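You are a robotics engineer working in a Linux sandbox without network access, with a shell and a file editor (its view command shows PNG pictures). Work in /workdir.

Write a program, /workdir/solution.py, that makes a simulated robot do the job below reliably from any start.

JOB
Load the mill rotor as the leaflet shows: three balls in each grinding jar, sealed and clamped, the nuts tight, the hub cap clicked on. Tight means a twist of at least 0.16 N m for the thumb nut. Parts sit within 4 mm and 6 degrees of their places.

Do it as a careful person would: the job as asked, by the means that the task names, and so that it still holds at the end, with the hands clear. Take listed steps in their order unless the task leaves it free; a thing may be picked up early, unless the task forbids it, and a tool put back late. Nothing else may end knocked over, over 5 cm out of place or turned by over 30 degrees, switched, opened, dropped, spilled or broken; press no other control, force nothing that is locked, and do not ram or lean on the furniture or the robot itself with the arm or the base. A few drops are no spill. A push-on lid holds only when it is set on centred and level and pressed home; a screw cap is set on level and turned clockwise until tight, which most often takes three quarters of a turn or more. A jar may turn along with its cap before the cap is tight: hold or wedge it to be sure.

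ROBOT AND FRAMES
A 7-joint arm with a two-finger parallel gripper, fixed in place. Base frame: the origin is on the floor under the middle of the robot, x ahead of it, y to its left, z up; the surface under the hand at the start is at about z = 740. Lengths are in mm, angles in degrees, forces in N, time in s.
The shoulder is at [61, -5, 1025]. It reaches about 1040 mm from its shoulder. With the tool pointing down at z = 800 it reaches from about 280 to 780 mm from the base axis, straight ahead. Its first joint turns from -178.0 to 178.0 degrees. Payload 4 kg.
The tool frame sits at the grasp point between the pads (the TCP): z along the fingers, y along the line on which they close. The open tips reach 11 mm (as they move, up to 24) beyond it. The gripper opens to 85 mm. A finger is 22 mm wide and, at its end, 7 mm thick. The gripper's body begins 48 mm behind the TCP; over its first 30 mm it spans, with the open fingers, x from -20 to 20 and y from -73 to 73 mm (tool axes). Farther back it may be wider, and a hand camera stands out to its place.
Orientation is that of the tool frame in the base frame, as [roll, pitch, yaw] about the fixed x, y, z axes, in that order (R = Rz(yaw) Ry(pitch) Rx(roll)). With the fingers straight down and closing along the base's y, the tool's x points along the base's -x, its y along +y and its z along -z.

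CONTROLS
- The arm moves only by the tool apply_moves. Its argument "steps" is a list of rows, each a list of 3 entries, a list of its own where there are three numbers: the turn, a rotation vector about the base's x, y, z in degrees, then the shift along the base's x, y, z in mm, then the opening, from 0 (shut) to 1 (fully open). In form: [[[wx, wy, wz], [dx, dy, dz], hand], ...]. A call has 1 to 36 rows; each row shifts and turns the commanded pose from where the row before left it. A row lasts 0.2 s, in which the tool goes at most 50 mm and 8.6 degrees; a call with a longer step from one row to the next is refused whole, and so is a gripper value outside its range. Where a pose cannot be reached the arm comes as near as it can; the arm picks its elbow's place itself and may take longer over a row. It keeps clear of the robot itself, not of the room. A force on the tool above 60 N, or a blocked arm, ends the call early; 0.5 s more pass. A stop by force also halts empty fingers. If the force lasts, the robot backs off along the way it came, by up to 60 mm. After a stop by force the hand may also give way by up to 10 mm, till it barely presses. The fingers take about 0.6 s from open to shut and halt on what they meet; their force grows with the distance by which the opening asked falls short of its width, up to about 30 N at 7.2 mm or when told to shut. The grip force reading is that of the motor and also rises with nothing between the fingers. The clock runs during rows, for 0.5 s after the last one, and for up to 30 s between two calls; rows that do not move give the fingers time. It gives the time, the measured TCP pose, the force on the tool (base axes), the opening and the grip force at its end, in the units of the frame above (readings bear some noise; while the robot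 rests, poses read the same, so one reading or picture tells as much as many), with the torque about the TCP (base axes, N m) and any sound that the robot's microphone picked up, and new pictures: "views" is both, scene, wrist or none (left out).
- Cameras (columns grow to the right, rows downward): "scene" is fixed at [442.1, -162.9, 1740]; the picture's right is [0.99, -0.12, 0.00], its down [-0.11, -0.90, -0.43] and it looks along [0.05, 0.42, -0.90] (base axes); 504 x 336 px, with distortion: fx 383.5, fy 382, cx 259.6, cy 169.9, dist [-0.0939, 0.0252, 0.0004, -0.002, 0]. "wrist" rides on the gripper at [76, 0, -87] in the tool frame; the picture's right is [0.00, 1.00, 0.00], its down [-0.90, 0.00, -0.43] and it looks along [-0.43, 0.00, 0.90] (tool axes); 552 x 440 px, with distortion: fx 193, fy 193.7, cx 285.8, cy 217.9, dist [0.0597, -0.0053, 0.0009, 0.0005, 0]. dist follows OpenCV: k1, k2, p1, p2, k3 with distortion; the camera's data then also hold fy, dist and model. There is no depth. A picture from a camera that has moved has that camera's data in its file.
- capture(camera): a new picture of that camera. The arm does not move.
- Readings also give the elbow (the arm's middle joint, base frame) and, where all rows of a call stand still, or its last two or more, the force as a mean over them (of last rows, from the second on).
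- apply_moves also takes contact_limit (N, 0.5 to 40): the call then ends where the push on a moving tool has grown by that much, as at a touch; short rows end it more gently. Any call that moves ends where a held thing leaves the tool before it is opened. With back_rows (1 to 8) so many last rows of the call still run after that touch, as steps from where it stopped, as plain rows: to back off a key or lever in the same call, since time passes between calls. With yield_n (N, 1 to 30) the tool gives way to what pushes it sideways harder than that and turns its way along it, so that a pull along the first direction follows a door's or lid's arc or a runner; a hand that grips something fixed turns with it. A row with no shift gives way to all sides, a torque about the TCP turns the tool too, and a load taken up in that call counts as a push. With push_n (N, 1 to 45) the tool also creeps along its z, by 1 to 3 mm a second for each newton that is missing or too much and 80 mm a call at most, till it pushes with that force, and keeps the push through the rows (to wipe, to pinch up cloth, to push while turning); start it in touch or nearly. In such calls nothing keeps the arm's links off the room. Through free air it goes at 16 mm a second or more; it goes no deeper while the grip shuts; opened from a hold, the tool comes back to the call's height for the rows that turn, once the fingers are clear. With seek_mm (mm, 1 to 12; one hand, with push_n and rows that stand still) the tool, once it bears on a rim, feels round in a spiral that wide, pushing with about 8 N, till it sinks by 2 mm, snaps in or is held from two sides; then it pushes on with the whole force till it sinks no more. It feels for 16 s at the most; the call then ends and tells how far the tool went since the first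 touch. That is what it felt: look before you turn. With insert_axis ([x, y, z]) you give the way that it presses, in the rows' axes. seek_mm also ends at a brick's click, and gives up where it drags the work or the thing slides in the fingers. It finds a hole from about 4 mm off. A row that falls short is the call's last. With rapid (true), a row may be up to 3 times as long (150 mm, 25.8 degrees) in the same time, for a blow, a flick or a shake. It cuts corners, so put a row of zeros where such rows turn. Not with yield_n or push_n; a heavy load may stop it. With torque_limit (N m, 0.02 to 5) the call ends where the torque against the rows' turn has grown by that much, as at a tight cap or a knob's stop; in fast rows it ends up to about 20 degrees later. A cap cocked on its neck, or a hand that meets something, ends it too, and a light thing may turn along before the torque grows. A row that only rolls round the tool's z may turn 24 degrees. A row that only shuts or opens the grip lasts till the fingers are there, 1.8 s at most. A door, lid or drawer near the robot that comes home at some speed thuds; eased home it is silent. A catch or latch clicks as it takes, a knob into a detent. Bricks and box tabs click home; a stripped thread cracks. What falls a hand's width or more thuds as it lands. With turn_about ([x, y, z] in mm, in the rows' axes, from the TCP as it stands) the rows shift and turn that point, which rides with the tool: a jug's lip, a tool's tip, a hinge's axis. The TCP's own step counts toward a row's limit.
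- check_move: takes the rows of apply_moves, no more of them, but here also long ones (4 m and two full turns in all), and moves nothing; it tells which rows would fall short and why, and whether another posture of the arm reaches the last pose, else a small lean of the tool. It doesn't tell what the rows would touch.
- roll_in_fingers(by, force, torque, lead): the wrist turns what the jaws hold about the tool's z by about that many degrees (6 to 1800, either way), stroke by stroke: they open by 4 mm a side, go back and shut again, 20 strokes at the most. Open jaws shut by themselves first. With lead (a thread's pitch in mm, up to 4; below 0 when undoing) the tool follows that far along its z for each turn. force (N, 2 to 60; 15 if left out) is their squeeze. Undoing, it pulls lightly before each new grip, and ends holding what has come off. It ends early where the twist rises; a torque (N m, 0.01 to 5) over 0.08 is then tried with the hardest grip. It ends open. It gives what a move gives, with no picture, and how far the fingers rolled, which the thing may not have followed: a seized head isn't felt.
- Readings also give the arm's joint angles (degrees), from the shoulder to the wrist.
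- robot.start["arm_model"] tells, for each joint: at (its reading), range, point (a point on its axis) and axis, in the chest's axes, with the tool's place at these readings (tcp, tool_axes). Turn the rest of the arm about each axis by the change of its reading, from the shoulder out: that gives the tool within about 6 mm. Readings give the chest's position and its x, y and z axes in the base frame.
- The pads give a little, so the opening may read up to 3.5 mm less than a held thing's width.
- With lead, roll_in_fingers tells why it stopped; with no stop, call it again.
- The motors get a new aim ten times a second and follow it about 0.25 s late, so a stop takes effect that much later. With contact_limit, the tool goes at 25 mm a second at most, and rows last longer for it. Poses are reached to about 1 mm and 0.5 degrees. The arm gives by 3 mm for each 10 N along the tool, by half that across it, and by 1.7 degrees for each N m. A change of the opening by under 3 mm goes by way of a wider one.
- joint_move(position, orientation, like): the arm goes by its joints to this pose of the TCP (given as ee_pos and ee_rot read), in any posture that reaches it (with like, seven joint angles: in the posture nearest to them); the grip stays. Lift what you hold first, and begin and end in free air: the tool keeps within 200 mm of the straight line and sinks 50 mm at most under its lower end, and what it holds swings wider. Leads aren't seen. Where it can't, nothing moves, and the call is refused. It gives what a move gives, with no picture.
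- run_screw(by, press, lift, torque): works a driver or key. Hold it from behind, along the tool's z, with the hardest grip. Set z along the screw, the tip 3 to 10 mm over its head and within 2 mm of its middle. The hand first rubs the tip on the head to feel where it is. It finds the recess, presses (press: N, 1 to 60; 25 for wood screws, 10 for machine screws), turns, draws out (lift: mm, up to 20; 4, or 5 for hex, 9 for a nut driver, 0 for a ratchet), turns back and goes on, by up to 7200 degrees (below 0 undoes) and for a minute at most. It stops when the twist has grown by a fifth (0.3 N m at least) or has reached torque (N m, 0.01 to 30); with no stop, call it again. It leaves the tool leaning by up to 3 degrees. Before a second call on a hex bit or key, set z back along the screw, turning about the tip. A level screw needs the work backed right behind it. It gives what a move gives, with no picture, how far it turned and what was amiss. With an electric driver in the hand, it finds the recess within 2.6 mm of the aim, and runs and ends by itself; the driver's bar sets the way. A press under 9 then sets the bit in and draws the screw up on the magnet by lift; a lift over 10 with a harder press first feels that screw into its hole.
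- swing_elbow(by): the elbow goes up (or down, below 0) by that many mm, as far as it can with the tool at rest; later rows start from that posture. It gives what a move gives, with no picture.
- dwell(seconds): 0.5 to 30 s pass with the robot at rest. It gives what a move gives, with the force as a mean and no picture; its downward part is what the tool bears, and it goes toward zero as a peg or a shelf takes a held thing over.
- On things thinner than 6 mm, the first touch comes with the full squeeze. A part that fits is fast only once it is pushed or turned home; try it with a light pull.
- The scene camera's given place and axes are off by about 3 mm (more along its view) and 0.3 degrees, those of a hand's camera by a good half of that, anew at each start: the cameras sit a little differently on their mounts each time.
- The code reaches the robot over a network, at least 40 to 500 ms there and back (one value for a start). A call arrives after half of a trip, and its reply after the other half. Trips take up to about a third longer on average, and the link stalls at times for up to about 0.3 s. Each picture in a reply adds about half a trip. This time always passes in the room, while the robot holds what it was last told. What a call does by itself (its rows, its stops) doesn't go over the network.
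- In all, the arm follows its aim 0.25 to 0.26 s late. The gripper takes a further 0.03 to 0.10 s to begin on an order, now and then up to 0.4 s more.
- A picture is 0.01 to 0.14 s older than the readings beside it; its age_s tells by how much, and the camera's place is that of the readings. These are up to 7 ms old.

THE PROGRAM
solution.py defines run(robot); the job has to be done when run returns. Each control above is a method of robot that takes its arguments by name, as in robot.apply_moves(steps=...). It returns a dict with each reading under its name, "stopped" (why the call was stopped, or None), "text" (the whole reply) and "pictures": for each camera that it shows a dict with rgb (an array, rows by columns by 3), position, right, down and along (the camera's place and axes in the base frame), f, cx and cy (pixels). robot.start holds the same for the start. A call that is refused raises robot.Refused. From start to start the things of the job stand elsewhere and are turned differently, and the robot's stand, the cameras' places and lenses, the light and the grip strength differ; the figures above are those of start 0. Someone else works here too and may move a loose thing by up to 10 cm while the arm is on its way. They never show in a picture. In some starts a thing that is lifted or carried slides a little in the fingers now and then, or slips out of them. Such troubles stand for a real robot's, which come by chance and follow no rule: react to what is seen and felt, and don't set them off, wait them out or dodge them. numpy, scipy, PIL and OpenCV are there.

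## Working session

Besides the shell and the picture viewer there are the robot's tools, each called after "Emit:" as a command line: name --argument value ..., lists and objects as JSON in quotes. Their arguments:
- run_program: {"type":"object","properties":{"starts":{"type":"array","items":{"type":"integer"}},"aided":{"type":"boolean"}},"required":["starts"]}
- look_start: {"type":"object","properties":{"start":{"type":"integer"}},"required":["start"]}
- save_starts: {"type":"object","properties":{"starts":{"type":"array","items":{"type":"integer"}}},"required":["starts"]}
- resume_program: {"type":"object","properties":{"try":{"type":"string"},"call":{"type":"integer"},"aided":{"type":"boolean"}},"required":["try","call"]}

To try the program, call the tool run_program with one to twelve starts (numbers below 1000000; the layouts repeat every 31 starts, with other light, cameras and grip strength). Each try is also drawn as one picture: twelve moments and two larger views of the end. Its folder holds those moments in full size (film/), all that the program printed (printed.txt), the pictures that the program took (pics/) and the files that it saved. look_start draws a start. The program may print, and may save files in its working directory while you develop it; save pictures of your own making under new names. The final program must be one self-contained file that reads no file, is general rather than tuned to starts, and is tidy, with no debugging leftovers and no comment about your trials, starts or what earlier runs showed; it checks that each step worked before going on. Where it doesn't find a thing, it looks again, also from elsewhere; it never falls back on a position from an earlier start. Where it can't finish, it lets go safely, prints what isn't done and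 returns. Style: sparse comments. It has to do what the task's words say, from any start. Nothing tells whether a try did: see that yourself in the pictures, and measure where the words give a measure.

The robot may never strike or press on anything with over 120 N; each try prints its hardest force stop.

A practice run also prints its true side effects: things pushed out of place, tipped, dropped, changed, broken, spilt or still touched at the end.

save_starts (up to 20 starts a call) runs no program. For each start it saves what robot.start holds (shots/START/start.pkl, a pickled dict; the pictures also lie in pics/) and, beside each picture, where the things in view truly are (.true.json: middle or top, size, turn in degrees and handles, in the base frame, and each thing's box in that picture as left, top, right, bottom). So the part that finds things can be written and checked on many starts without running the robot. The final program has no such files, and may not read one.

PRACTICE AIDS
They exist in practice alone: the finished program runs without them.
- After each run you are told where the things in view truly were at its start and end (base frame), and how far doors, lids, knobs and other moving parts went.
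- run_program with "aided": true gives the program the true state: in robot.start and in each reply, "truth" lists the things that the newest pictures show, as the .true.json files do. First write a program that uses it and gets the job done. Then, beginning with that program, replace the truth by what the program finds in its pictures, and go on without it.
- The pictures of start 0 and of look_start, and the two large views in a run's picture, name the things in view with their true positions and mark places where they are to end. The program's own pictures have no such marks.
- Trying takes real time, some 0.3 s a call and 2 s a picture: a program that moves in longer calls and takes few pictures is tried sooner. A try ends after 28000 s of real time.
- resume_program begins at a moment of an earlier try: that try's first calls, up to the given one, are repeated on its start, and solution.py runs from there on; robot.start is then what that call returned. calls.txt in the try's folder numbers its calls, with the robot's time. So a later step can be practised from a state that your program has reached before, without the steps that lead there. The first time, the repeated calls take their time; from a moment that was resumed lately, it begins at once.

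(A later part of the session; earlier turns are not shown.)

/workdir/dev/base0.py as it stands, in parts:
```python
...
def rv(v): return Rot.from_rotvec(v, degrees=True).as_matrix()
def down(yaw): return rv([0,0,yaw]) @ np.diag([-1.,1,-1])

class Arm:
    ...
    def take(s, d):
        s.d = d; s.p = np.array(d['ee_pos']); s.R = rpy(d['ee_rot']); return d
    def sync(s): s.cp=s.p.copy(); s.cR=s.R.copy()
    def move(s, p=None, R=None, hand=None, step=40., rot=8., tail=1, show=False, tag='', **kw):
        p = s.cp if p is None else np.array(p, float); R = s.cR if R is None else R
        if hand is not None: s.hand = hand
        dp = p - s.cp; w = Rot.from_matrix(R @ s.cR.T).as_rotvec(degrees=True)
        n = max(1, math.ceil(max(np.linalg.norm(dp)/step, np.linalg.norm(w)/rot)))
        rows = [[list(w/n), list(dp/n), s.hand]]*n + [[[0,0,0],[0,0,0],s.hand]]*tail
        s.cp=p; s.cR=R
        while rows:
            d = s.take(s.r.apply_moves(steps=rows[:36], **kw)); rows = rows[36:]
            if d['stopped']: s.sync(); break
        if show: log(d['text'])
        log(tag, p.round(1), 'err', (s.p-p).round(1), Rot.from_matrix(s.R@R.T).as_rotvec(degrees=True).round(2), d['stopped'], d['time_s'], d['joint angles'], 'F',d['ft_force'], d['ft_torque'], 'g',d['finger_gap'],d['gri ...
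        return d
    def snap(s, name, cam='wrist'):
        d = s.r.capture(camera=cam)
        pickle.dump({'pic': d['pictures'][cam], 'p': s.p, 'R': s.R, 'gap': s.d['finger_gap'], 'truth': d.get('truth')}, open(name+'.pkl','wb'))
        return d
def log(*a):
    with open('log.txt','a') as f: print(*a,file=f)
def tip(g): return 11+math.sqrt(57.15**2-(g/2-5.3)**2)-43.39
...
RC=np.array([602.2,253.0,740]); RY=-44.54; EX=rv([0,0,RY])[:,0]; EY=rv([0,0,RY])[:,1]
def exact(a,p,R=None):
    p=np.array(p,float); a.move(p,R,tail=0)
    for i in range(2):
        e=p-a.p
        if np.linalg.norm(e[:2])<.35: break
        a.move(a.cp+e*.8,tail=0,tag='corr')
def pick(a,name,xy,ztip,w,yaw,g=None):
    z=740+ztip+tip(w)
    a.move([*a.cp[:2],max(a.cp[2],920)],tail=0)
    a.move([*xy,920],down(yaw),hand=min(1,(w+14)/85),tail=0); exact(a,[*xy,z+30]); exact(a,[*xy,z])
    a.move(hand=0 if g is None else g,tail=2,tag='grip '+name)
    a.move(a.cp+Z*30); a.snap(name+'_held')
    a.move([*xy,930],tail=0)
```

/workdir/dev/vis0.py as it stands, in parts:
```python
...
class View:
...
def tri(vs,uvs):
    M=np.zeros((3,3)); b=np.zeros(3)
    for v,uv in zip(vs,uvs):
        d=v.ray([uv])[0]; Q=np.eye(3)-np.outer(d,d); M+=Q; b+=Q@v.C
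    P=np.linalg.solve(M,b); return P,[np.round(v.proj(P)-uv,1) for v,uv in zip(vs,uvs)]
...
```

View /workdir/v/a.png

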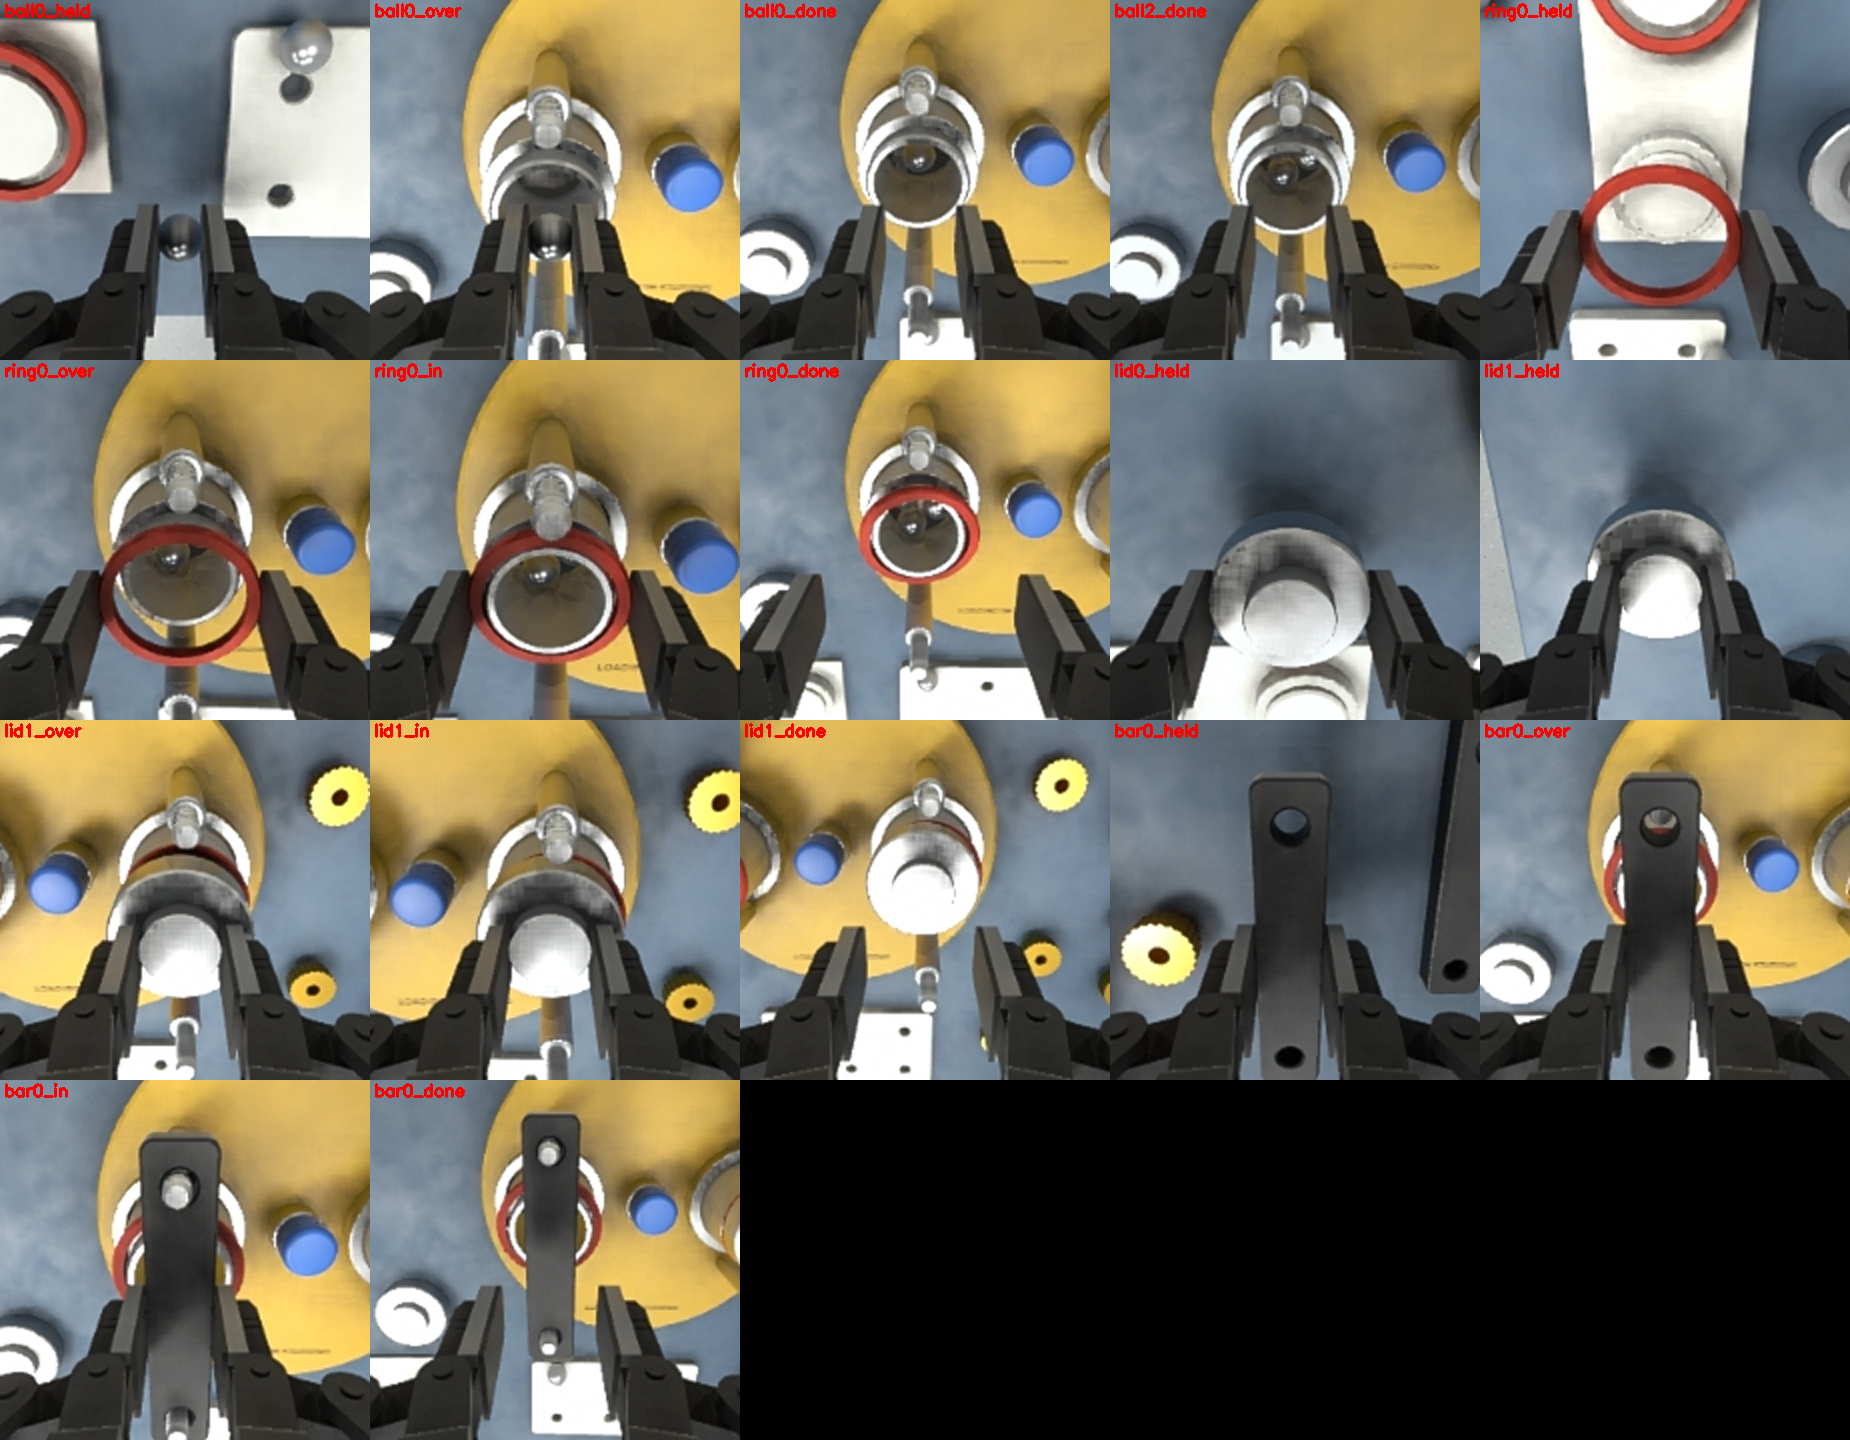

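```bash
cd /workdir && tail -2 runs/007_start0/calls.txt; sed -i "s/d\['stopped'\], d\['time_s'\], d\['joint angles'\],/(d['stopped'] or '')[:60], d['time_s'],/" dev/base0.py; cat dev/base0.py > solution.py; cat >> solution.py <<'EOF'
def brief(d): log({k:v for k,v in d.items() if k not in ('text','pictures','truth','chest position','chest axes','elbow','joint angles')})
def run(robot):
    a = Arm(robot)
    pick(a,'nut0',(569.3,53.2),3,28,-135)
    c=RC-58*EX-43*EY
    a.move([*c[:2],930],down(RY-90)); z=740+116+3+tip(28)
    exact(a,[*c[:2],z+8]); a.snap('nut0_over')
    a.move(a.cp-Z*20,step=1,tail=0,contact_limit=4,tag=f'nut down {z:.1f}')
    a.move(a.cp-Z*2,tag='nut press'); a.snap('nut0_on')
    for i in range(12):
        a.move(a.cp-Z*.15,rv([0,0,-20])@a.cR,rot=20,tail=1,tag=f'turn {i}',torque_limit=.25)
    a.snap('nut0_turned')
    for i in range(4):
        d=a.take(robot.roll_in_fingers(by=720,force=20,torque=.22,lead=1.0)); brief(d); a.sync(); a.snap(f'nut0_roll{i}')
        if i==0: log(d['text'])
        if d['stopped']: break
    a.move(a.cp+Z*30,hand=.5); a.snap('nut0_done')
    pick(a,'nut1',(639.3,92.2),3,28,-135)
    c=RC-58*EX+43*EY
    a.move([*c[:2],930],down(RY-90)); z=740+116+3+tip(28)
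    exact(a,[*c[:2],z+8]); a.snap('nut1_over')
    a.move(a.cp-Z*20,step=1,tail=0,contact_limit=4,tag=f'nut down {z:.1f}')
    for i in range(4):
        d=a.take(robot.roll_in_fingers(by=1800,force=20,torque=.22,lead=1.0)); brief(d); a.sync(); a.snap(f'nut1_roll{i}')
        if d['stopped']: break
    a.move(a.cp+Z*30,hand=.5); a.snap('nut1_done')
EOF
```

```text
316 442.5 s capture
317 443.0 s capture
```

Emit:
resume_program --try "runs/007_start0" --call 316

```text
start 0: the program ran to its end; ended at 851 s after 66 calls; force stops 0; side effects: bm ball3 on the floor; picture: runs/008_start0/film.png
truly, at the start (base frame, mm): mill rotor middle [604.0, 254.0, 798.0], turned -45.0 degrees; grinding jar middle [502.0, 368.0, 767.0], turned -32.0 degrees; grinding ball middle [462.0, 182.0, 756.0], turned 24.0 degrees; grinding ball middle [627.0, -37.0, 748.0], turned -100.0 degrees; grinding ball middle [396.0, 170.0, 748.0], turned 114.0 degrees; seal ring middle [318.0, 293.0, 758.0], turned 45.0 degrees; grinding jar lid middle [427.0, 421.0, 751.0], turned 151.0 degrees; clamp bar middle [773.0, 158.0, 746.0], turned -42.0 degrees; grinding jar middle [476.0, 488.0, 767.0], turned 153.0 degrees; grinding ball middle [275.0, 240.0, 748.0], turned -86.0 degrees; grinding ball middle [375.0, 124.0, 748.0], turned 78.0 degrees; grinding ball middle [698.0, 74.0, 748.0], turned 172.0 degrees; seal ring middle [376.0, 236.0, 758.0], turned 45.0 degrees; grinding jar lid middle [429.0, 299.0, 751.0], turned -60.0 degrees; clamp bar middle [835.0, 127.0, 746.0], turned -39.0 degrees; hub cap middle [536.0, -2.0, 749.0], turned -54.0 degrees
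truly, at the end (base frame, mm): mill rotor middle [603.0, 254.0, 798.0], turned -45.0 degrees; grinding jar middle [562.0, 295.0, 791.0], turned -29.0 degrees; grinding ball middle [462.0, 185.0, 756.0], turned 24.0 degrees; seal ring middle [685.0, 167.0, 755.0], turned 143.0 degrees; grinding jar lid middle [427.0, 421.0, 751.0], turned 151.0 degrees; clamp bar middle [773.0, 158.0, 746.0], turned -42.0 degrees; grinding jar middle [644.0, 213.0, 791.0], turned 150.0 degrees; grinding ball middle [698.0, 74.0, 748.0], turned 172.0 degrees; seal ring middle [605.0, 255.0, 773.0], turned 119.0 degrees; grinding jar lid middle [562.0, 297.0, 823.0], turned -57.0 degrees; clamp bar middle [835.0, 127.0, 746.0], turned -39.0 degrees; hub cap middle [603.0, 254.0, 789.0], turned -55.0 degrees; thumb nut middle [668.0, 29.0, 748.0], turned -119.0 degrees; thumb nut middle [532.0, 264.0, 856.0], turned 41.0 degrees; thumb nut middle [592.0, 325.0, 856.0], turned -130.0 degrees; thumb nut middle [723.0, 182.0, 748.0], turned 171.0 degrees
```

```bash
cd /workdir && R=runs/008_start0; sed -i 's/stopped in row \([0-9]*\): the force on the tool changed by as much/CONTACT\1/' $R/log.txt; grep -E "^(grip|nut|turn|\{|rolled|stop|roll)" $R/log.txt | cut -c1-420; sed -n '83,88p;200,203p;315,319p' $R/calls.txt;  sed -n '83,88p;200,203p;315,319p' runs/007_start0/calls.txt
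```

```text
grip nut0 [568.3  51.6 767.6] err [ 0.9  1.8 -0.2] [0.14 0.   0.1 ]  448.0 F [-0.3, -0.2, 0.0] [0.02, -0.04, 0.0] g 28.8 30.1 {}
nut down 883.1 [528.4 261.4 871. ] err [ 1.5  0.3 11.9] [0.14 0.   0.14] CONTACT10  459.7 F [1.0, 0.4, 1.6] [-0.01, 0.03, -0.02] g 28.8 29.8 {}
nut press [529.9 261.7 880.9] err [0. 0. 2.] [-0.07 -0.07 -0.1 ]  460.9 F [-1.0, -2.1, 3.6] [-0.05, 0.03, 0.02] g 28.8 29.9 {}
turn 0 [529.9 261.7 880.8] err [-0.8  1.   2. ] [-0.13  0.05 -0.  ]  462.8 F [-0.3, -2.3, 4.2] [-0.03, 0.01, 0.04] g 28.8 30.1 {}
turn 1 [529.9 261.7 880.6] err [-0.7  1.9  2.3] [0.19 0.12 0.2 ]  464.0 F [-2.5, -0.7, 3.8] [-0.02, 0.03, 0.02] g 28.8 30.1 {}
turn 2 [529.9 261.7 880.4] err [-0.9  3.   1.9] [ 0.29 -0.07  0.3 ]  465.2 F [-2.0, 0.4, 3.1] [-0.06, 0.02, -0.05] g 28.6 29.8 {}
turn 3 [529.9 261.7 880.3] err [0.1 3.3 2.3] [ 0.3  -0.09  0.1 ]  466.5 F [-0.9, 3.2, 3.5] [0.08, 0.04, -0.03] g 28.6 30.2 {}
turn 4 [529.9 261.7 880.2] err [1.2 3.3 2.1] [ 0.45 -0.29  0.4 ]  467.7 F [0.2, 1.8, 2.7] [0.13, 0.02, 0.01] g 27.5 30.1 {}
turn 5 [529.9 261.7 880. ] err [1.7 3.6 2.2] [ 0.42 -0.4   0.1 ]  469.0 F [2.5, 1.2, 3.2] [0.14, 0.01, -0.01] g 27.5 29.6 {}
turn 6 [529.9 261.7 879.9] err [2.  3.5 2.3] [ 0.47 -0.44  0.4 ]  470.2 F [2.1, 4.5, 3.5] [0.09, -0.01, 0.02] g 27.5 29.6 {}
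turn 7 [529.9 261.7 879.7] err [2.5 3.4 2.5] [ 0.29 -0.57  0.4 ]  471.6 F [4.7, 5.0, 4.0] [0.05, -0.12, 0.03] g 27.5 30.1 {}
turn 8 [529.9 261.7 879.6] err [2.7 3.3 2.6] [ 0.15 -0.85  0.1 ]  472.9 F [5.8, 2.8, 3.5] [0.1, -0.11, 0.03] g 27.5 29.9 {}
turn 9 [529.9 261.7 879.4] err [3.  2.8 2.7] [ 0.17 -0.81  0.4 ]  474.4 F [6.7, 4.2, 2.9] [0.15, -0.11, -0.02] g 27.5 29.8 {}
turn 10 [529.9 261.7 879.3] err [3.3 2.3 2.5] [ 0.18 -0.79 -0.1 ]  475.8 F [6.6, 3.1, 1.5] [0.01, -0.17, -0.02] g 27.5 30.2 {}
turn 11 [529.9 261.7 879.1] err [3.2 1.9 2.6] [ 0.02 -0.73  0.1 ]  477.1 F [6.8, 3.8, 1.5] [-0.06, -0.13, 0.0] g 27.5 30.0 {}
{'stopped': None, 'time_s': 545.9, 'ee_pos': [531.6, 264.4, 873.1], 'ee_rot': [179.2, 0.1, -14.4], 'ft_force': [-0.4, 1.3, -0.4], 'mean force': [0.06, 0.05, 0.07], 'ft_torque': [0.0, -0.01, 0.01], 'finger_gap': 42.0, 'gripper_force': 0.2, 'fingers rolled': 720.0, 'strokes': 6}
gripper_force: 0.2
{'stopped': None, 'time_s': 605.3, 'ee_pos': [531.7, 264.2, 871.1], 'ee_rot': [178.7, 0.1, -15.1], 'ft_force': [-0.1, -0.4, -0.3], 'mean force': [-0.13, 0.11, 0.17], 'ft_torque': [-0.03, 0.0, 0.01], 'finger_gap': 42.0, 'gripper_force': 0.0, 'fingers rolled': 720.0, 'strokes': 6}
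{'stopped': 'the twist at the wrist rose to the torque asked for', 'time_s': 648.4, 'ee_pos': [532.0, 265.6, 870.2], 'ee_rot': [178.8, -1.5, -79.0], 'ft_force': [0.2, -0.6, 0.1], 'mean force': [-0.12, -0.01, 0.1], 'ft_torque': [-0.02, 0.03, 0.0], 'finger_gap': 42.0, 'gripper_force': 0.1, 'fingers rolled': 471.0, 'strokes': 5}
grip nut1 [638.6  92.2 766.8] err [0.6 0.4 1. ] [-0.21 -0.07 -0.1 ]  664.5 F [1.6, 0.3, 0.1] [0.0, -0.01, 0.0] g 27.4 29.7 {}
nut down 883.1 [591.1 324.1 870.8] err [-0.1 -0.  12.5] [-0.14 -0.    0.14] CONTACT9 a 676.2 F [-0.3, 0.8, -2.1] [0.03, 0.05, -0.01] g 27.4 30.0 {}
{'stopped': None, 'time_s': 738.5, 'ee_pos': [592.3, 325.3, 880.7], 'ee_rot': [179.7, -0.3, -144.8], 'ft_force': [0.4, -1.0, 0.4], 'mean force': [0.08, -0.18, 0.04], 'ft_torque': [0.02, -0.02, 0.0], 'finger_gap': 41.8, 'gripper_force': 0.0, 'fingers rolled': 910.0, 'strokes': 6}
{'stopped': None, 'time_s': 810.3, 'ee_pos': [592.5, 325.5, 877.9], 'ee_rot': [179.8, 0.3, -145.5], 'ft_force': [0.3, -0.2, 0.0], 'mean force': [0.17, -0.02, 0.0], 'ft_torque': [0.02, 0.0, -0.02], 'finger_gap': 41.8, 'gripper_force': 0.1, 'fingers rolled': 900.0, 'strokes': 6}
{'stopped': 'the twist at the wrist rose to the torque asked for', 'time_s': 849.3, 'ee_pos': [592.4, 324.7, 876.5], 'ee_rot': [-179.5, 0.4, -67.8], 'ft_force': [0.2, 0.8, 0.6], 'mean force': [-0.01, -0.08, 0.03], 'ft_torque': [0.0, -0.01, -0.03], 'finger_gap': 42.9, 'gripper_force': 0.1, 'fingers rolled': 322.0, 'strokes': 4}
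83 120.9 s apply_moves
84 121.2 s capture
85 123.5 s apply_moves
86 125.7 s apply_moves
87 127.8 s apply_moves
88 131.0 s apply_moves
200 289.8 s apply_moves
201 290.8 s apply_moves
202 291.8 s apply_moves
203 293.6 s apply_moves
315 437.0 s apply_moves
316 437.3 s capture
317 438.5 s apply_moves
318 440.7 s apply_moves
319 442.4 s apply_moves
83 120.9 s apply_moves
84 121.2 s capture
85 123.5 s apply_moves
86 125.7 s apply_moves
87 127.8 s apply_moves
88 131.0 s apply_moves
200 289.4 s apply_moves
201 290.4 s apply_moves
202 291.4 s apply_moves
203 293.0 s apply_moves
315 442.2 s apply_moves
316 442.5 s capture
317 443.0 s capture
```

View /workdir/runs/008_start0/film.png

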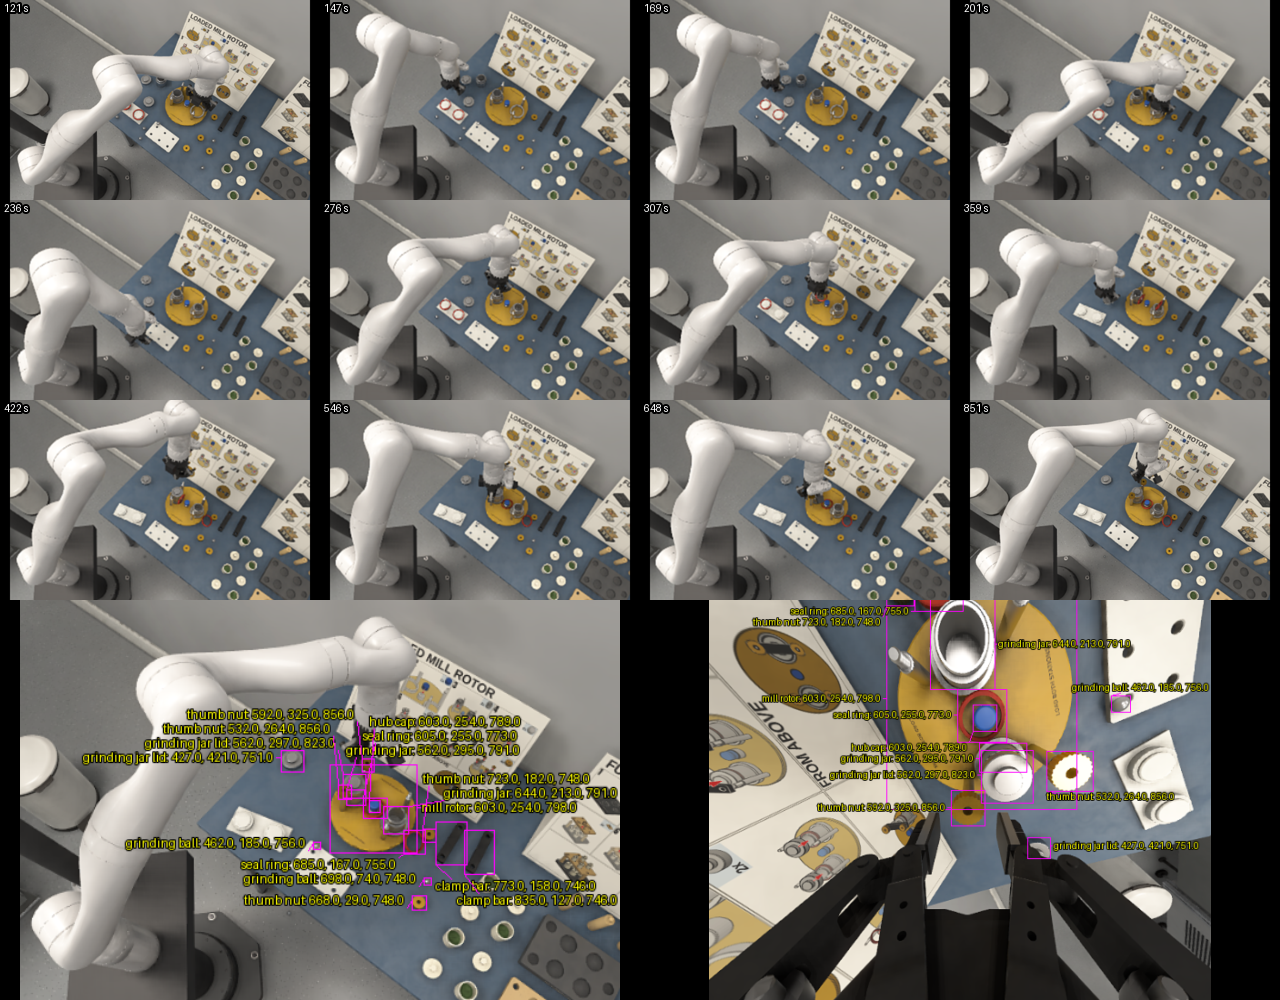

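```bash
cd /workdir; for r in runs/00[5678]*; do echo $r; stat -c '%y %n' $r/solution.py $r/film.png $r/pics/* | sort | sed -n '1p;$p'; done; grep -E "^(time_s|fingers|strokes|joints|mean)" runs/008_start0/log.txt; cat > /tmp/a.py <<'EOF'
import sys; sys.path.insert(0,'dev')
from vis0 import *; from show import tile
from base0 import *
R='runs/005_start0/'
fix=np.array([ 0.57,3.48,-1.91,0.01,0.06,-0.07])+np.r_[0,.43*.77*-1,.9*.77,0,0,0]
vs=[View(R+f'leaf{k}.pkl',fix) for k in (1,2,3,4)]
def px(k,x,y): return np.array([(x-828*(k%2)+.5)/1.5-.5,(y-660*(k//2)+.5)/1.5-.5])
for nm,pts in dict(tl=[(0,155,30),(1,931,91),(2,265,773)],tr=[(0,699,30),(1,1578,91),(3,1413,763)],bl=[(0,274,345),(2,342,1086),(3,990,1077)],br=[(0,582,345),(2,702,1087),(3,1341,1073)],bl2=[(0,679,344),(1,1537,411),(3,1447,1074)],tabl=[(2,292,948),(0,236,247)]).items():
    P,e=tri([vs[k] for k,_,_ in pts],[px(*q) for q in pts]); print(nm,np.round([(P-RC)@EX,(P-RC)@EY,P[2]-740],1),e)
EOF
python3 /tmp/a.py; python3 -c "import torch" ; python3 -c "import sklearn"; python3 -c "import numba"; free -g | head -2
```

```text
runs/005_start0
1970-01-01 00:00:00.000000000 +0000 runs/005_start0/film.png
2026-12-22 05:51:35.101117853 +0000 runs/005_start0/solution.py
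runs/006_start0
1970-01-01 00:00:00.000000000 +0000 runs/006_start0/film.png
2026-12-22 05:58:03.624041256 +0000 runs/006_start0/solution.py
runs/007_start0
1970-01-01 00:00:00.000000000 +0000 runs/007_start0/film.png
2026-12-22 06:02:43.539878267 +0000 runs/007_start0/solution.py
runs/008_start0
1970-01-01 00:00:00.000000000 +0000 runs/008_start0/film.png
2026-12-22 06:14:58.418648143 +0000 runs/008_start0/solution.py
time_s: 545.9
mean force: [0.06, 0.05, 0.07]
fingers rolled: 720.0
strokes: 6
tl [-206.4  282.8  265.2] [array([-0. , -0.2]), array([-0.1, -0.3]), array([0. , 0.5])]
tr [212.3 278.7 266.3] [array([0. , 0.2]), array([ 0.1, -0.2]), array([-0.1,  0. ])]
bl [-207.3  134.     5.9] [array([0.1, 0.3]), array([ 0.2, -0.4]), array([-0.4,  0.1])]
br [212.5 130.7   7. ] [array([ 0. , -0.3]), array([-0.1,  0.7]), array([ 0.2, -0.3])]
bl2 [336.3 129.2   9.3] [array([0.2, 0.3]), array([ 0.2, -0.4]), array([-0.4,  0. ])]
tabl [-332.4  351.4  -29.3] [array([-2.6,  2.9]), array([ 2.5, -2.5])]
               total        used        free      shared  buff/cache   available
Mem:               3           0           3           0           0           3Traceback (most recent call last):
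  File "<string>", line 1, in <module>
    import torch
ModuleNotFoundError: No module named 'torch'
Traceback (most recent call last):
  File "<string>", line 1, in <module>
    import sklearn
ModuleNotFoundError: No module named 'sklearn'
Traceback (most recent call last):
  File "<string>", line 1, in <module>
    import numba
ModuleNotFoundError: No module named 'numba'
```

```bash
cd /workdir && cat > dev/truth.py <<'EOF'
import json,numpy as np
def truth(s):
    T={}
    for c in ('scene','wrist'):
        for t in json.load(open(f'/workdir/shots/{s%31}/pics/000_{c}.true.json'))['things']:
            T[(t['name'],tuple(t['centre']))]=t
    return list(T.values())
EOF
cat > /tmp/a.py <<'EOF'
import sys; sys.path.insert(0,'dev')
from truth import *
def need(P,h,z,L=329,lim=728):
    for t in range(0,80):
        w=P-L*np.sin(np.radians(t))*np.array([np.cos(h),np.sin(h)])-[60,0]
        if np.hypot(np.hypot(*w),z+L*np.cos(np.radians(t))-1025)<lim: return t
    return 99
for s in range(31):
    T=truth(s); r=T[0]; c=np.array(r['centre'][:2]); a=np.radians(r['yaw']); ex=np.array([np.cos(a),np.sin(a)]); ey=np.array([-ex[1],ex[0]])
    out=[]
    for t in T:
        if t['name']=='clamp bar':
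            P=np.array(t['centre'][:2]); h=np.radians(t['yaw']+90); az=np.arctan2(P[1],P[0]-60)
            if np.cos(h-az)<0: h+=np.pi
            out.append((int(np.hypot(P[0]-60,P[1])),int((np.degrees(h-az)+180)%360-180),need(P,h,746),need(P,h,800)))
    posts=[c+i*58*ex+j*43*ey for i in(-1,1) for j in(-1,1)]
    hy=a+np.pi/2 if ey@(c-[60,0])>0 else a-np.pi/2
    print(s,out,'posts',[need(P,np.arctan2(P[1],P[0]-60),864) for P in posts],'st',[need(c+i*58*ex,hy,870) for i in(-1,1)])
EOF
python3 /tmp/a.py
cat dev/base0.py > solution.py; cat >> solution.py <<'EOF'
def pose(h,t=0):
    return rv([0,0,h])@rv([0,-t,0])@np.diag([1.,-1,-1])
def run(robot):
    a = Arm(robot); t0=time.time()
    T=robot.start['truth']; r=[t for t in T if t['name']=='mill rotor'][0]; c=np.array([*r['centre'][:2],740.])
    az=lambda p: math.degrees(math.atan2(p[1],p[0]-60))
    h=0+180; want=az(a.p)+robot.start['joint angles'][6]; h+=360*round((want-h)/360)
    state=dict(h=h,t=0)
    def go(p,h,t=0):
        p=np.array(p,float); dp=p-a.cp; n=max(1,math.ceil(max(np.linalg.norm(dp)/45,math.hypot(h-state['h'],t-state['t'])/8.4)))
        rows=[]
        for i in range(1,n+1):
            R=pose(state['h']+(h-state['h'])*i/n,state['t']+(t-state['t'])*i/n)
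            rows.append([list(Rot.from_matrix(R@a.cR.T).as_rotvec(degrees=True)),list(dp/n),1.0]); a.cR=R
        state.update(h=h,t=t); a.cp=p
        d=a.take(robot.apply_moves(steps=rows))
        log(p.round(),round(h),t,(a.p-p).round(1),d['time_s'],n,d['joint angles'],d['stopped'])
    A=az(c); u=rv([0,0,A])[:,0]; v=rv([0,0,A])[:,1]; D=np.linalg.norm(c[:2]-[60,0])
    base=c-u*max(0,D-660)
    k=0
    for du,dv,z,dh,t in ((-40,0,220,0,10),(-30,0,170,80,0),(-30,0,170,-80,0),(-60,-190,220,0,10),(-230,-190,220,0,0),(-230,0,220,0,0),(-230,190,220,0,0),(-90,220,220,0,10)):
        p=base+du*u+dv*v+Z*z
        go(p,az(p)+dh,t); a.snap(f'w{k}'); k+=1
        if k in (5,7): a.snap(f's{k}','scene')
    log(time.time()-t0)
EOF
```

```text
0 [(730, 35, 1, 3), (785, 41, 15, 16)] posts [0, 0, 0, 0] st [0, 0]
1 [(814, 29, 19, 20), (840, 48, 37, 37)] posts [0, 3, 0, 10] st [0, 4]
2 [(674, 20, 0, 0), (779, 34, 12, 13)] posts [0, 0, 0, 0] st [0, 0]
3 [(655, 55, 0, 0), (680, 30, 0, 0)] posts [0, 0, 0, 0] st [0, 0]
4 [(763, 25, 8, 9), (831, 29, 22, 23)] posts [0, 0, 0, 3] st [0, 0]
5 [(518, -20, 0, 0), (498, -7, 0, 0)] posts [0, 0, 0, 0] st [0, 0]
6 [(676, 0, 0, 0), (781, -40, 13, 15)] posts [0, 0, 0, 0] st [0, 0]
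7 [(766, 69, 26, 29), (814, 31, 19, 20)] posts [0, 0, 0, 0] st [0, 0]
8 [(773, 21, 9, 10), (805, 40, 20, 21)] posts [0, 0, 0, 0] st [0, 0]
9 [(724, 41, 0, 1), (833, 29, 23, 24)] posts [0, 0, 0, 1] st [0, 0]
10 [(725, 26, 0, 2), (775, 60, 20, 22)] posts [0, 0, 0, 1] st [0, 0]
11 [(762, 63, 16, 19), (759, 52, 10, 12)] posts [0, 1, 0, 0] st [0, 0]
12 [(740, 38, 4, 5), (917, -54, 99, 99)] posts [0, 0, 0, 5] st [0, 0]
13 [(614, 25, 0, 0), (694, 39, 0, 0)] posts [0, 0, 0, 0] st [0, 0]
14 [(734, 24, 2, 3), (885, -61, 99, 99)] posts [0, 0, 0, 2] st [0, 0]
15 [(723, 33, 0, 1), (730, 33, 1, 3)] posts [0, 0, 0, 0] st [0, 0]
16 [(655, 18, 0, 0), (692, 34, 0, 0)] posts [0, 0, 0, 0] st [0, 0]
17 [(729, 35, 1, 2), (783, 36, 13, 14)] posts [0, 0, 0, 0] st [0, 0]
18 [(647, 38, 0, 0), (758, 32, 7, 8)] posts [0, 0, 0, 0] st [0, 0]
19 [(650, 12, 0, 0), (687, 46, 0, 0)] posts [0, 0, 0, 0] st [0, 0]
20 [(671, 21, 0, 0), (663, 36, 0, 0)] posts [0, 0, 0, 0] st [0, 0]
21 [(742, 39, 4, 5), (783, 45, 15, 16)] posts [0, 0, 0, 0] st [0, 0]
22 [(776, 49, 15, 16), (809, 62, 99, 55)] posts [0, 0, 0, 5] st [0, 0]
23 [(694, 42, 0, 0), (811, 29, 18, 19)] posts [0, 0, 0, 0] st [0, 0]
24 [(719, 28, 0, 0), (768, 43, 11, 12)] posts [0, 0, 0, 1] st [0, 0]
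25 [(728, -37, 1, 2), (841, 15, 22, 23)] posts [0, 1, 0, 7] st [0, 0]
26 [(786, 36, 14, 15), (792, 38, 16, 17)] posts [0, 0, 0, 3] st [0, 0]
27 [(517, 3, 0, 0), (542, 5, 0, 0)] posts [0, 0, 0, 0] st [0, 0]
28 [(630, 13, 0, 0), (620, 31, 0, 0)] posts [0, 0, 0, 0] st [0, 0]
29 [(760, 17, 7, 8), (773, 43, 12, 13)] posts [0, 0, 0, 0] st [0, 0]
30 [(641, 38, 0, 0), (687, 48, 0, 0)] posts [0, 0, 0, 0] st [0, 0]
```

Emit:
run_program --starts '[1,5,11,12,22,24]' --aided true

```text
start 1: the program ran to its end; ended at 30 s after 18 calls; force stops 0; side effects: none; picture: runs/009_start1/film.png
truly, at the start (base frame, mm): mill rotor middle [695.0, 294.0, 798.0], turned -43.0 degrees; grinding jar middle [583.0, 480.0, 767.0], turned -45.0 degrees; grinding ball middle [574.0, 105.0, 748.0], turned 163.0 degrees; grinding ball middle [395.0, 251.0, 748.0], turned 132.0 degrees; grinding ball middle [344.0, 292.0, 748.0], turned -14.0 degrees; seal ring middle [377.0, 368.0, 758.0], turned 41.0 degrees; grinding jar lid middle [541.0, 407.0, 751.0], turned 34.0 degrees; clamp bar middle [840.0, 235.0, 746.0], turned -44.0 degrees; grinding jar middle [553.0, 564.0, 767.0], turned 141.0 degrees; grinding ball middle [559.0, 339.0, 748.0], turned -52.0 degrees; grinding ball middle [458.0, 239.0, 748.0], turned -116.0 degrees; grinding ball middle [630.0, 136.0, 748.0], turned 92.0 degrees; seal ring middle [431.0, 306.0, 758.0], turned 41.0 degrees; grinding jar lid middle [445.0, 441.0, 751.0], turned 54.0 degrees; clamp bar middle [879.0, 191.0, 746.0], turned -28.0 degrees; hub cap middle [788.0, 84.0, 749.0], turned -106.0 degrees
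truly, at the end (base frame, mm): mill rotor middle [695.0, 294.0, 798.0], turned -43.0 degrees; grinding jar middle [583.0, 480.0, 767.0], turned -45.0 degrees; grinding ball middle [574.0, 105.0, 748.0], turned 163.0 degrees; grinding ball middle [395.0, 251.0, 748.0], turned 132.0 degrees; grinding ball middle [344.0, 292.0, 748.0], turned -14.0 degrees; seal ring middle [377.0, 368.0, 758.0], turned 41.0 degrees; grinding jar lid middle [541.0, 407.0, 751.0], turned 34.0 degrees; clamp bar middle [840.0, 235.0, 746.0], turned -44.0 degrees; grinding jar middle [553.0, 564.0, 767.0], turned 141.0 degrees; grinding ball middle [559.0, 339.0, 748.0], turned -52.0 degrees; grinding ball middle [458.0, 239.0, 748.0], turned -116.0 degrees; grinding ball middle [630.0, 136.0, 748.0], turned 92.0 degrees; seal ring middle [431.0, 306.0, 758.0], turned 41.0 degrees; grinding jar lid middle [445.0, 441.0, 751.0], turned 54.0 degrees; clamp bar middle [879.0, 191.0, 746.0], turned -28.0 degrees; hub cap middle [788.0, 84.0, 749.0], turned -106.0 degrees

start 5: the program ran to its end; ended at 23 s after 18 calls; force stops 0; side effects: none; picture: runs/009_start5/film.png
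truly, at the start (base frame, mm): mill rotor middle [592.0, -178.0, 798.0], turned -134.0 degrees; grinding jar middle [559.0, 123.0, 767.0], turned 41.0 degrees; grinding ball middle [381.0, -203.0, 748.0], turned -125.0 degrees; grinding ball middle [432.0, -222.0, 748.0], turned 15.0 degrees; grinding ball middle [516.0, 58.0, 748.0], turned 168.0 degrees; seal ring middle [660.0, 116.0, 758.0], turned -45.0 degrees; grinding jar lid middle [689.0, -30.0, 751.0], turned -39.0 degrees; clamp bar middle [498.0, -277.0, 746.0], turned -143.0 degrees; grinding jar middle [728.0, 39.0, 767.0], turned -48.0 degrees; grinding ball middle [641.0, 12.0, 748.0], turned 46.0 degrees; grinding ball middle [546.0, -21.0, 748.0], turned -86.0 degrees; grinding ball middle [496.0, -92.0, 756.0], turned -72.0 degrees; seal ring middle [602.0, 58.0, 758.0], turned -45.0 degrees; grinding jar lid middle [775.0, -63.0, 751.0], turned -14.0 degrees; clamp bar middle [434.0, -329.0, 746.0], turned -139.0 degrees; hub cap middle [356.0, -175.0, 749.0], turned -134.0 degrees
truly, at the end (base frame, mm): mill rotor middle [592.0, -178.0, 798.0], turned -134.0 degrees; grinding jar middle [559.0, 123.0, 767.0], turned 41.0 degrees; grinding ball middle [432.0, -222.0, 748.0], turned 15.0 degrees; grinding ball middle [516.0, 58.0, 748.0], turned 168.0 degrees; seal ring middle [660.0, 116.0, 758.0], turned -45.0 degrees; grinding jar lid middle [689.0, -30.0, 751.0], turned -39.0 degrees; clamp bar middle [498.0, -277.0, 746.0], turned -143.0 degrees; grinding jar middle [728.0, 39.0, 767.0], turned -48.0 degrees; grinding ball middle [641.0, 12.0, 748.0], turned 46.0 degrees; grinding ball middle [546.0, -21.0, 748.0], turned -86.0 degrees; seal ring middle [602.0, 58.0, 758.0], turned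 -45.0 degrees; grinding jar lid middle [775.0, -63.0, 751.0], turned -14.0 degrees; clamp bar middle [434.0, -329.0, 746.0], turned -139.0 degrees; thumb nut middle [464.0, -456.0, 748.0], turned 72.0 degrees; thumb nut middle [322.0, -132.0, 748.0], turned -105.0 degrees; thumb nut middle [313.0, -224.0, 748.0], turned -40.0 degrees

start 11: the program ran to its end; ended at 26 s after 18 calls; force stops 0; side effects: none; picture: runs/009_start11/film.png
truly, at the start (base frame, mm): mill rotor middle [678.0, 174.0, 798.0], turned -136.0 degrees; grinding jar middle [598.0, 340.0, 767.0], turned 111.0 degrees; grinding ball middle [553.0, 86.0, 756.0], turned 168.0 degrees; grinding ball middle [656.0, 2.0, 748.0], turned -147.0 degrees; grinding ball middle [419.0, 86.0, 748.0], turned -159.0 degrees; seal ring middle [372.0, 236.0, 758.0], turned 53.0 degrees; grinding jar lid middle [511.0, 234.0, 751.0], turned 46.0 degrees; clamp bar middle [818.0, 86.0, 746.0], turned -20.0 degrees; grinding jar middle [571.0, 454.0, 767.0], turned -102.0 degrees; grinding ball middle [495.0, 146.0, 748.0], turned -62.0 degrees; grinding ball middle [631.0, -107.0, 748.0], turned -162.0 degrees; grinding ball middle [543.0, -35.0, 748.0], turned -76.0 degrees; seal ring middle [438.0, 187.0, 758.0], turned 53.0 degrees; grinding jar lid middle [457.0, 320.0, 751.0], turned -157.0 degrees; clamp bar middle [819.0, -32.0, 746.0], turned -40.0 degrees; hub cap middle [620.0, -24.0, 749.0], turned 30.0 degrees
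truly, at the end (base frame, mm): mill rotor middle [678.0, 174.0, 798.0], turned -136.0 degrees; grinding jar middle [598.0, 340.0, 767.0], turned 111.0 degrees; grinding ball middle [553.0, 86.0, 756.0], turned 168.0 degrees; grinding ball middle [656.0, 2.0, 748.0], turned -147.0 degrees; grinding ball middle [419.0, 86.0, 748.0], turned -159.0 degrees; seal ring middle [372.0, 236.0, 758.0], turned 53.0 degrees; grinding jar lid middle [511.0, 234.0, 751.0], turned 46.0 degrees; clamp bar middle [818.0, 86.0, 746.0], turned -20.0 degrees; grinding jar middle [571.0, 454.0, 767.0], turned -102.0 degrees; grinding ball middle [495.0, 146.0, 748.0], turned -62.0 degrees; grinding ball middle [631.0, -107.0, 748.0], turned -162.0 degrees; grinding ball middle [543.0, -35.0, 748.0], turned -76.0 degrees; seal ring middle [438.0, 187.0, 758.0], turned 53.0 degrees; grinding jar lid middle [457.0, 320.0, 751.0], turned -157.0 degrees; clamp bar middle [819.0, -32.0, 746.0], turned -40.0 degrees; hub cap middle [620.0, -24.0, 749.0], turned 30.0 degrees

start 12: the program ran to its end; ended at 28 s after 18 calls; force stops 0; side effects: none; picture: runs/009_start12/film.png
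truly, at the start (base frame, mm): mill rotor middle [699.0, 206.0, 798.0], turned -45.0 degrees; grinding jar middle [631.0, 385.0, 767.0], turned -148.0 degrees; grinding ball middle [585.0, 458.0, 748.0], turned -96.0 degrees; grinding ball middle [652.0, -18.0, 748.0], turned -120.0 degrees; seal ring middle [419.0, 270.0, 758.0], turned 29.0 degrees; grinding jar lid middle [578.0, 294.0, 751.0], turned 37.0 degrees; clamp bar middle [793.0, 104.0, 746.0], turned 137.0 degrees; grinding jar middle [552.0, 412.0, 767.0], turned -139.0 degrees; grinding ball middle [430.0, 366.0, 748.0], turned 160.0 degrees; grinding ball middle [663.0, 43.0, 748.0], turned -74.0 degrees; grinding ball middle [534.0, 159.0, 756.0], turned -160.0 degrees; seal ring middle [459.0, 199.0, 758.0], turned 29.0 degrees; grinding jar lid middle [499.0, 329.0, 751.0], turned -159.0 degrees; clamp bar middle [974.0, 85.0, 746.0], turned -139.0 degrees; hub cap middle [827.0, -2.0, 749.0], turned -143.0 degrees; thumb nut middle [686.0, -79.0, 748.0], turned 139.0 degrees
truly, at the end (base frame, mm): mill rotor middle [699.0, 206.0, 798.0], turned -45.0 degrees; grinding jar middle [631.0, 385.0, 767.0], turned -148.0 degrees; grinding ball middle [585.0, 458.0, 748.0], turned -96.0 degrees; grinding ball middle [652.0, -18.0, 748.0], turned -120.0 degrees; seal ring middle [419.0, 270.0, 758.0], turned 29.0 degrees; grinding jar lid middle [578.0, 294.0, 751.0], turned 37.0 degrees; clamp bar middle [793.0, 104.0, 746.0], turned 137.0 degrees; grinding jar middle [552.0, 412.0, 767.0], turned -139.0 degrees; grinding ball middle [430.0, 366.0, 748.0], turned 160.0 degrees; grinding ball middle [663.0, 43.0, 748.0], turned -74.0 degrees; grinding ball middle [534.0, 159.0, 756.0], turned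 -160.0 degrees; seal ring middle [459.0, 199.0, 758.0], turned 29.0 degrees; grinding jar lid middle [499.0, 329.0, 751.0], turned -159.0 degrees; clamp bar middle [974.0, 85.0, 746.0], turned -139.0 degrees; hub cap middle [827.0, -2.0, 749.0], turned -143.0 degrees; thumb nut middle [686.0, -79.0, 748.0], turned 139.0 degrees

start 22: the program ran to its end; ended at 23 s after 18 calls; force stops 0; side effects: none; picture: runs/009_start22/film.png
truly, at the start (base frame, mm): mill rotor middle [719.0, 120.0, 798.0], turned -51.0 degrees; grinding jar middle [607.0, 283.0, 767.0], turned -160.0 degrees; grinding ball middle [469.0, 17.0, 748.0], turned 124.0 degrees; grinding ball middle [594.0, 191.0, 748.0], turned -23.0 degrees; seal ring middle [417.0, 167.0, 758.0], turned 43.0 degrees; grinding jar lid middle [551.0, 227.0, 751.0], turned 41.0 degrees; clamp bar middle [836.0, 23.0, 746.0], turned -39.0 degrees; grinding jar middle [623.0, 438.0, 767.0], turned 159.0 degrees; grinding ball middle [590.0, -93.0, 748.0], turned -157.0 degrees; grinding ball middle [723.0, -191.0, 748.0], turned -153.0 degrees; grinding ball middle [557.0, 89.0, 756.0], turned 107.0 degrees; seal ring middle [473.0, 106.0, 758.0], turned 43.0 degrees; grinding jar lid middle [493.0, 292.0, 751.0], turned 50.0 degrees; clamp bar middle [868.0, -41.0, 746.0], turned -30.0 degrees; hub cap middle [968.0, 26.0, 749.0], turned -125.0 degrees; thumb nut middle [658.0, -75.0, 748.0], turned 133.0 degrees
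truly, at the end (base frame, mm): mill rotor middle [719.0, 120.0, 798.0], turned -51.0 degrees; grinding jar middle [607.0, 283.0, 767.0], turned -160.0 degrees; grinding ball middle [594.0, 191.0, 748.0], turned -23.0 degrees; grinding ball middle [730.0, -65.0, 748.0], turned 79.0 degrees; seal ring middle [417.0, 167.0, 758.0], turned 43.0 degrees; grinding jar lid middle [551.0, 227.0, 751.0], turned 41.0 degrees; clamp bar middle [836.0, 23.0, 746.0], turned -39.0 degrees; grinding jar middle [623.0, 438.0, 767.0], turned 159.0 degrees; grinding ball middle [590.0, -93.0, 748.0], turned -157.0 degrees; seal ring middle [473.0, 106.0, 758.0], turned 43.0 degrees; grinding jar lid middle [493.0, 292.0, 751.0], turned 50.0 degrees; clamp bar middle [868.0, -41.0, 746.0], turned -30.0 degrees; hub cap middle [968.0, 26.0, 749.0], turned -125.0 degrees; thumb nut middle [658.0, -75.0, 748.0], turned 133.0 degrees; thumb nut middle [924.0, 66.0, 748.0], turned -156.0 degrees; thumb nut middle [739.0, -133.0, 748.0], turned 172.0 degrees

start 24: the program ran to its end; ended at 21 s after 18 calls; force stops 0; side effects: none; picture: runs/009_start24/film.png
truly, at the start (base frame, mm): mill rotor middle [645.0, 289.0, 798.0], turned -45.0 degrees; grinding jar middle [584.0, 451.0, 767.0], turned -143.0 degrees; grinding ball middle [516.0, 195.0, 754.0], turned 21.0 degrees; grinding ball middle [628.0, -27.0, 748.0], turned -142.0 degrees; grinding ball middle [448.0, 191.0, 756.0], turned -156.0 degrees; seal ring middle [323.0, 330.0, 758.0], turned 42.0 degrees; grinding jar lid middle [513.0, 397.0, 751.0], turned -8.0 degrees; clamp bar middle [765.0, 143.0, 746.0], turned -50.0 degrees; grinding jar middle [511.0, 519.0, 767.0], turned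 10.0 degrees; grinding ball middle [522.0, 146.0, 756.0], turned 123.0 degrees; grinding ball middle [584.0, 63.0, 748.0], turned -9.0 degrees; grinding ball middle [386.0, 188.0, 748.0], turned -157.0 degrees; seal ring middle [377.0, 269.0, 758.0], turned 42.0 degrees; grinding jar lid middle [432.0, 344.0, 751.0], turned 38.0 degrees; clamp bar middle [819.0, 118.0, 746.0], turned -38.0 degrees; hub cap middle [623.0, 27.0, 749.0], turned -50.0 degrees
truly, at the end (base frame, mm): mill rotor middle [645.0, 289.0, 798.0], turned -45.0 degrees; grinding jar middle [584.0, 451.0, 767.0], turned -143.0 degrees; grinding ball middle [516.0, 195.0, 754.0], turned 21.0 degrees; grinding ball middle [628.0, -27.0, 748.0], turned -142.0 degrees; grinding ball middle [448.0, 191.0, 756.0], turned -156.0 degrees; seal ring middle [323.0, 330.0, 758.0], turned 42.0 degrees; grinding jar lid middle [513.0, 397.0, 751.0], turned -8.0 degrees; clamp bar middle [765.0, 143.0, 746.0], turned -50.0 degrees; grinding jar middle [511.0, 519.0, 767.0], turned 10.0 degrees; grinding ball middle [522.0, 146.0, 756.0], turned 123.0 degrees; grinding ball middle [584.0, 63.0, 748.0], turned -9.0 degrees; grinding ball middle [386.0, 188.0, 748.0], turned -157.0 degrees; seal ring middle [377.0, 269.0, 758.0], turned 42.0 degrees; grinding jar lid middle [432.0, 344.0, 751.0], turned 38.0 degrees; clamp bar middle [819.0, 118.0, 746.0], turned -38.0 degrees; hub cap middle [623.0, 27.0, 749.0], turned -50.0 degrees
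```

```bash
cd /workdir; ls runs; cat runs/*_start12/log.txt; tail -qn1 runs/*/log.txt | tail -6 | cut -c1-50
```

```text
003_start12
004_start0
005_start0
006_start0
007_start0
008_start0
009_start1
009_start11
009_start12
009_start22
009_start24
009_start5
[650. 190. 960.] 18 10 [ 0.   1.2 -0.3] 5.6 24 [8.2, 40.6, -19.3, 66.5, 14.6, 65.0, -9.3] None
[660. 193. 910.] 98 0 [0.5 1.2 0.4] 8.8 10 [5.6, 54.7, -33.8, 51.5, 27.5, 80.4, 66.2] None
[660. 193. 910.] -62 0 [-0.   1.   0.7] 14.0 20 [17.1, 50.4, -1.4, 53.1, 0.9, 76.5, -80.6] None
[689.   3. 960.] 0 10 [-1.2 -0.8 -1.5] 16.9 8 [-7.3, 41.0, -15.1, 65.2, 11.5, 64.8, -6.7] None
[528. -49. 960.] -6 0 [ 1.6  1.2 -0.7] 19.6 4 [-16.7, 27.5, -16.3, 88.3, 8.1, 65.3, -7.3] None
[469. 132. 960.] 18 0 [ 0.5  1.  -0.2] 23.0 5 [0.5, 23.4, -24.3, 96.1, 10.5, 62.7, -10.3] None
[411. 313. 960.] 42 0 [ 0.1  1.2 -1.1] 25.2 5 [21.6, 30.2, -31.6, 87.7, 16.8, 67.2, -14.9] None
[535. 384. 960.] 39 10 [-0.9  3.2  0.2] 27.7 4 [25.3, 41.0, -27.6, 68.1, 20.5, 65.5, -13.7] None
42.97318887710571
50.37251281738281
44.90022611618042
42.97318887710571
42.908883810043335
36.27065587043762
42.30927896499634
```

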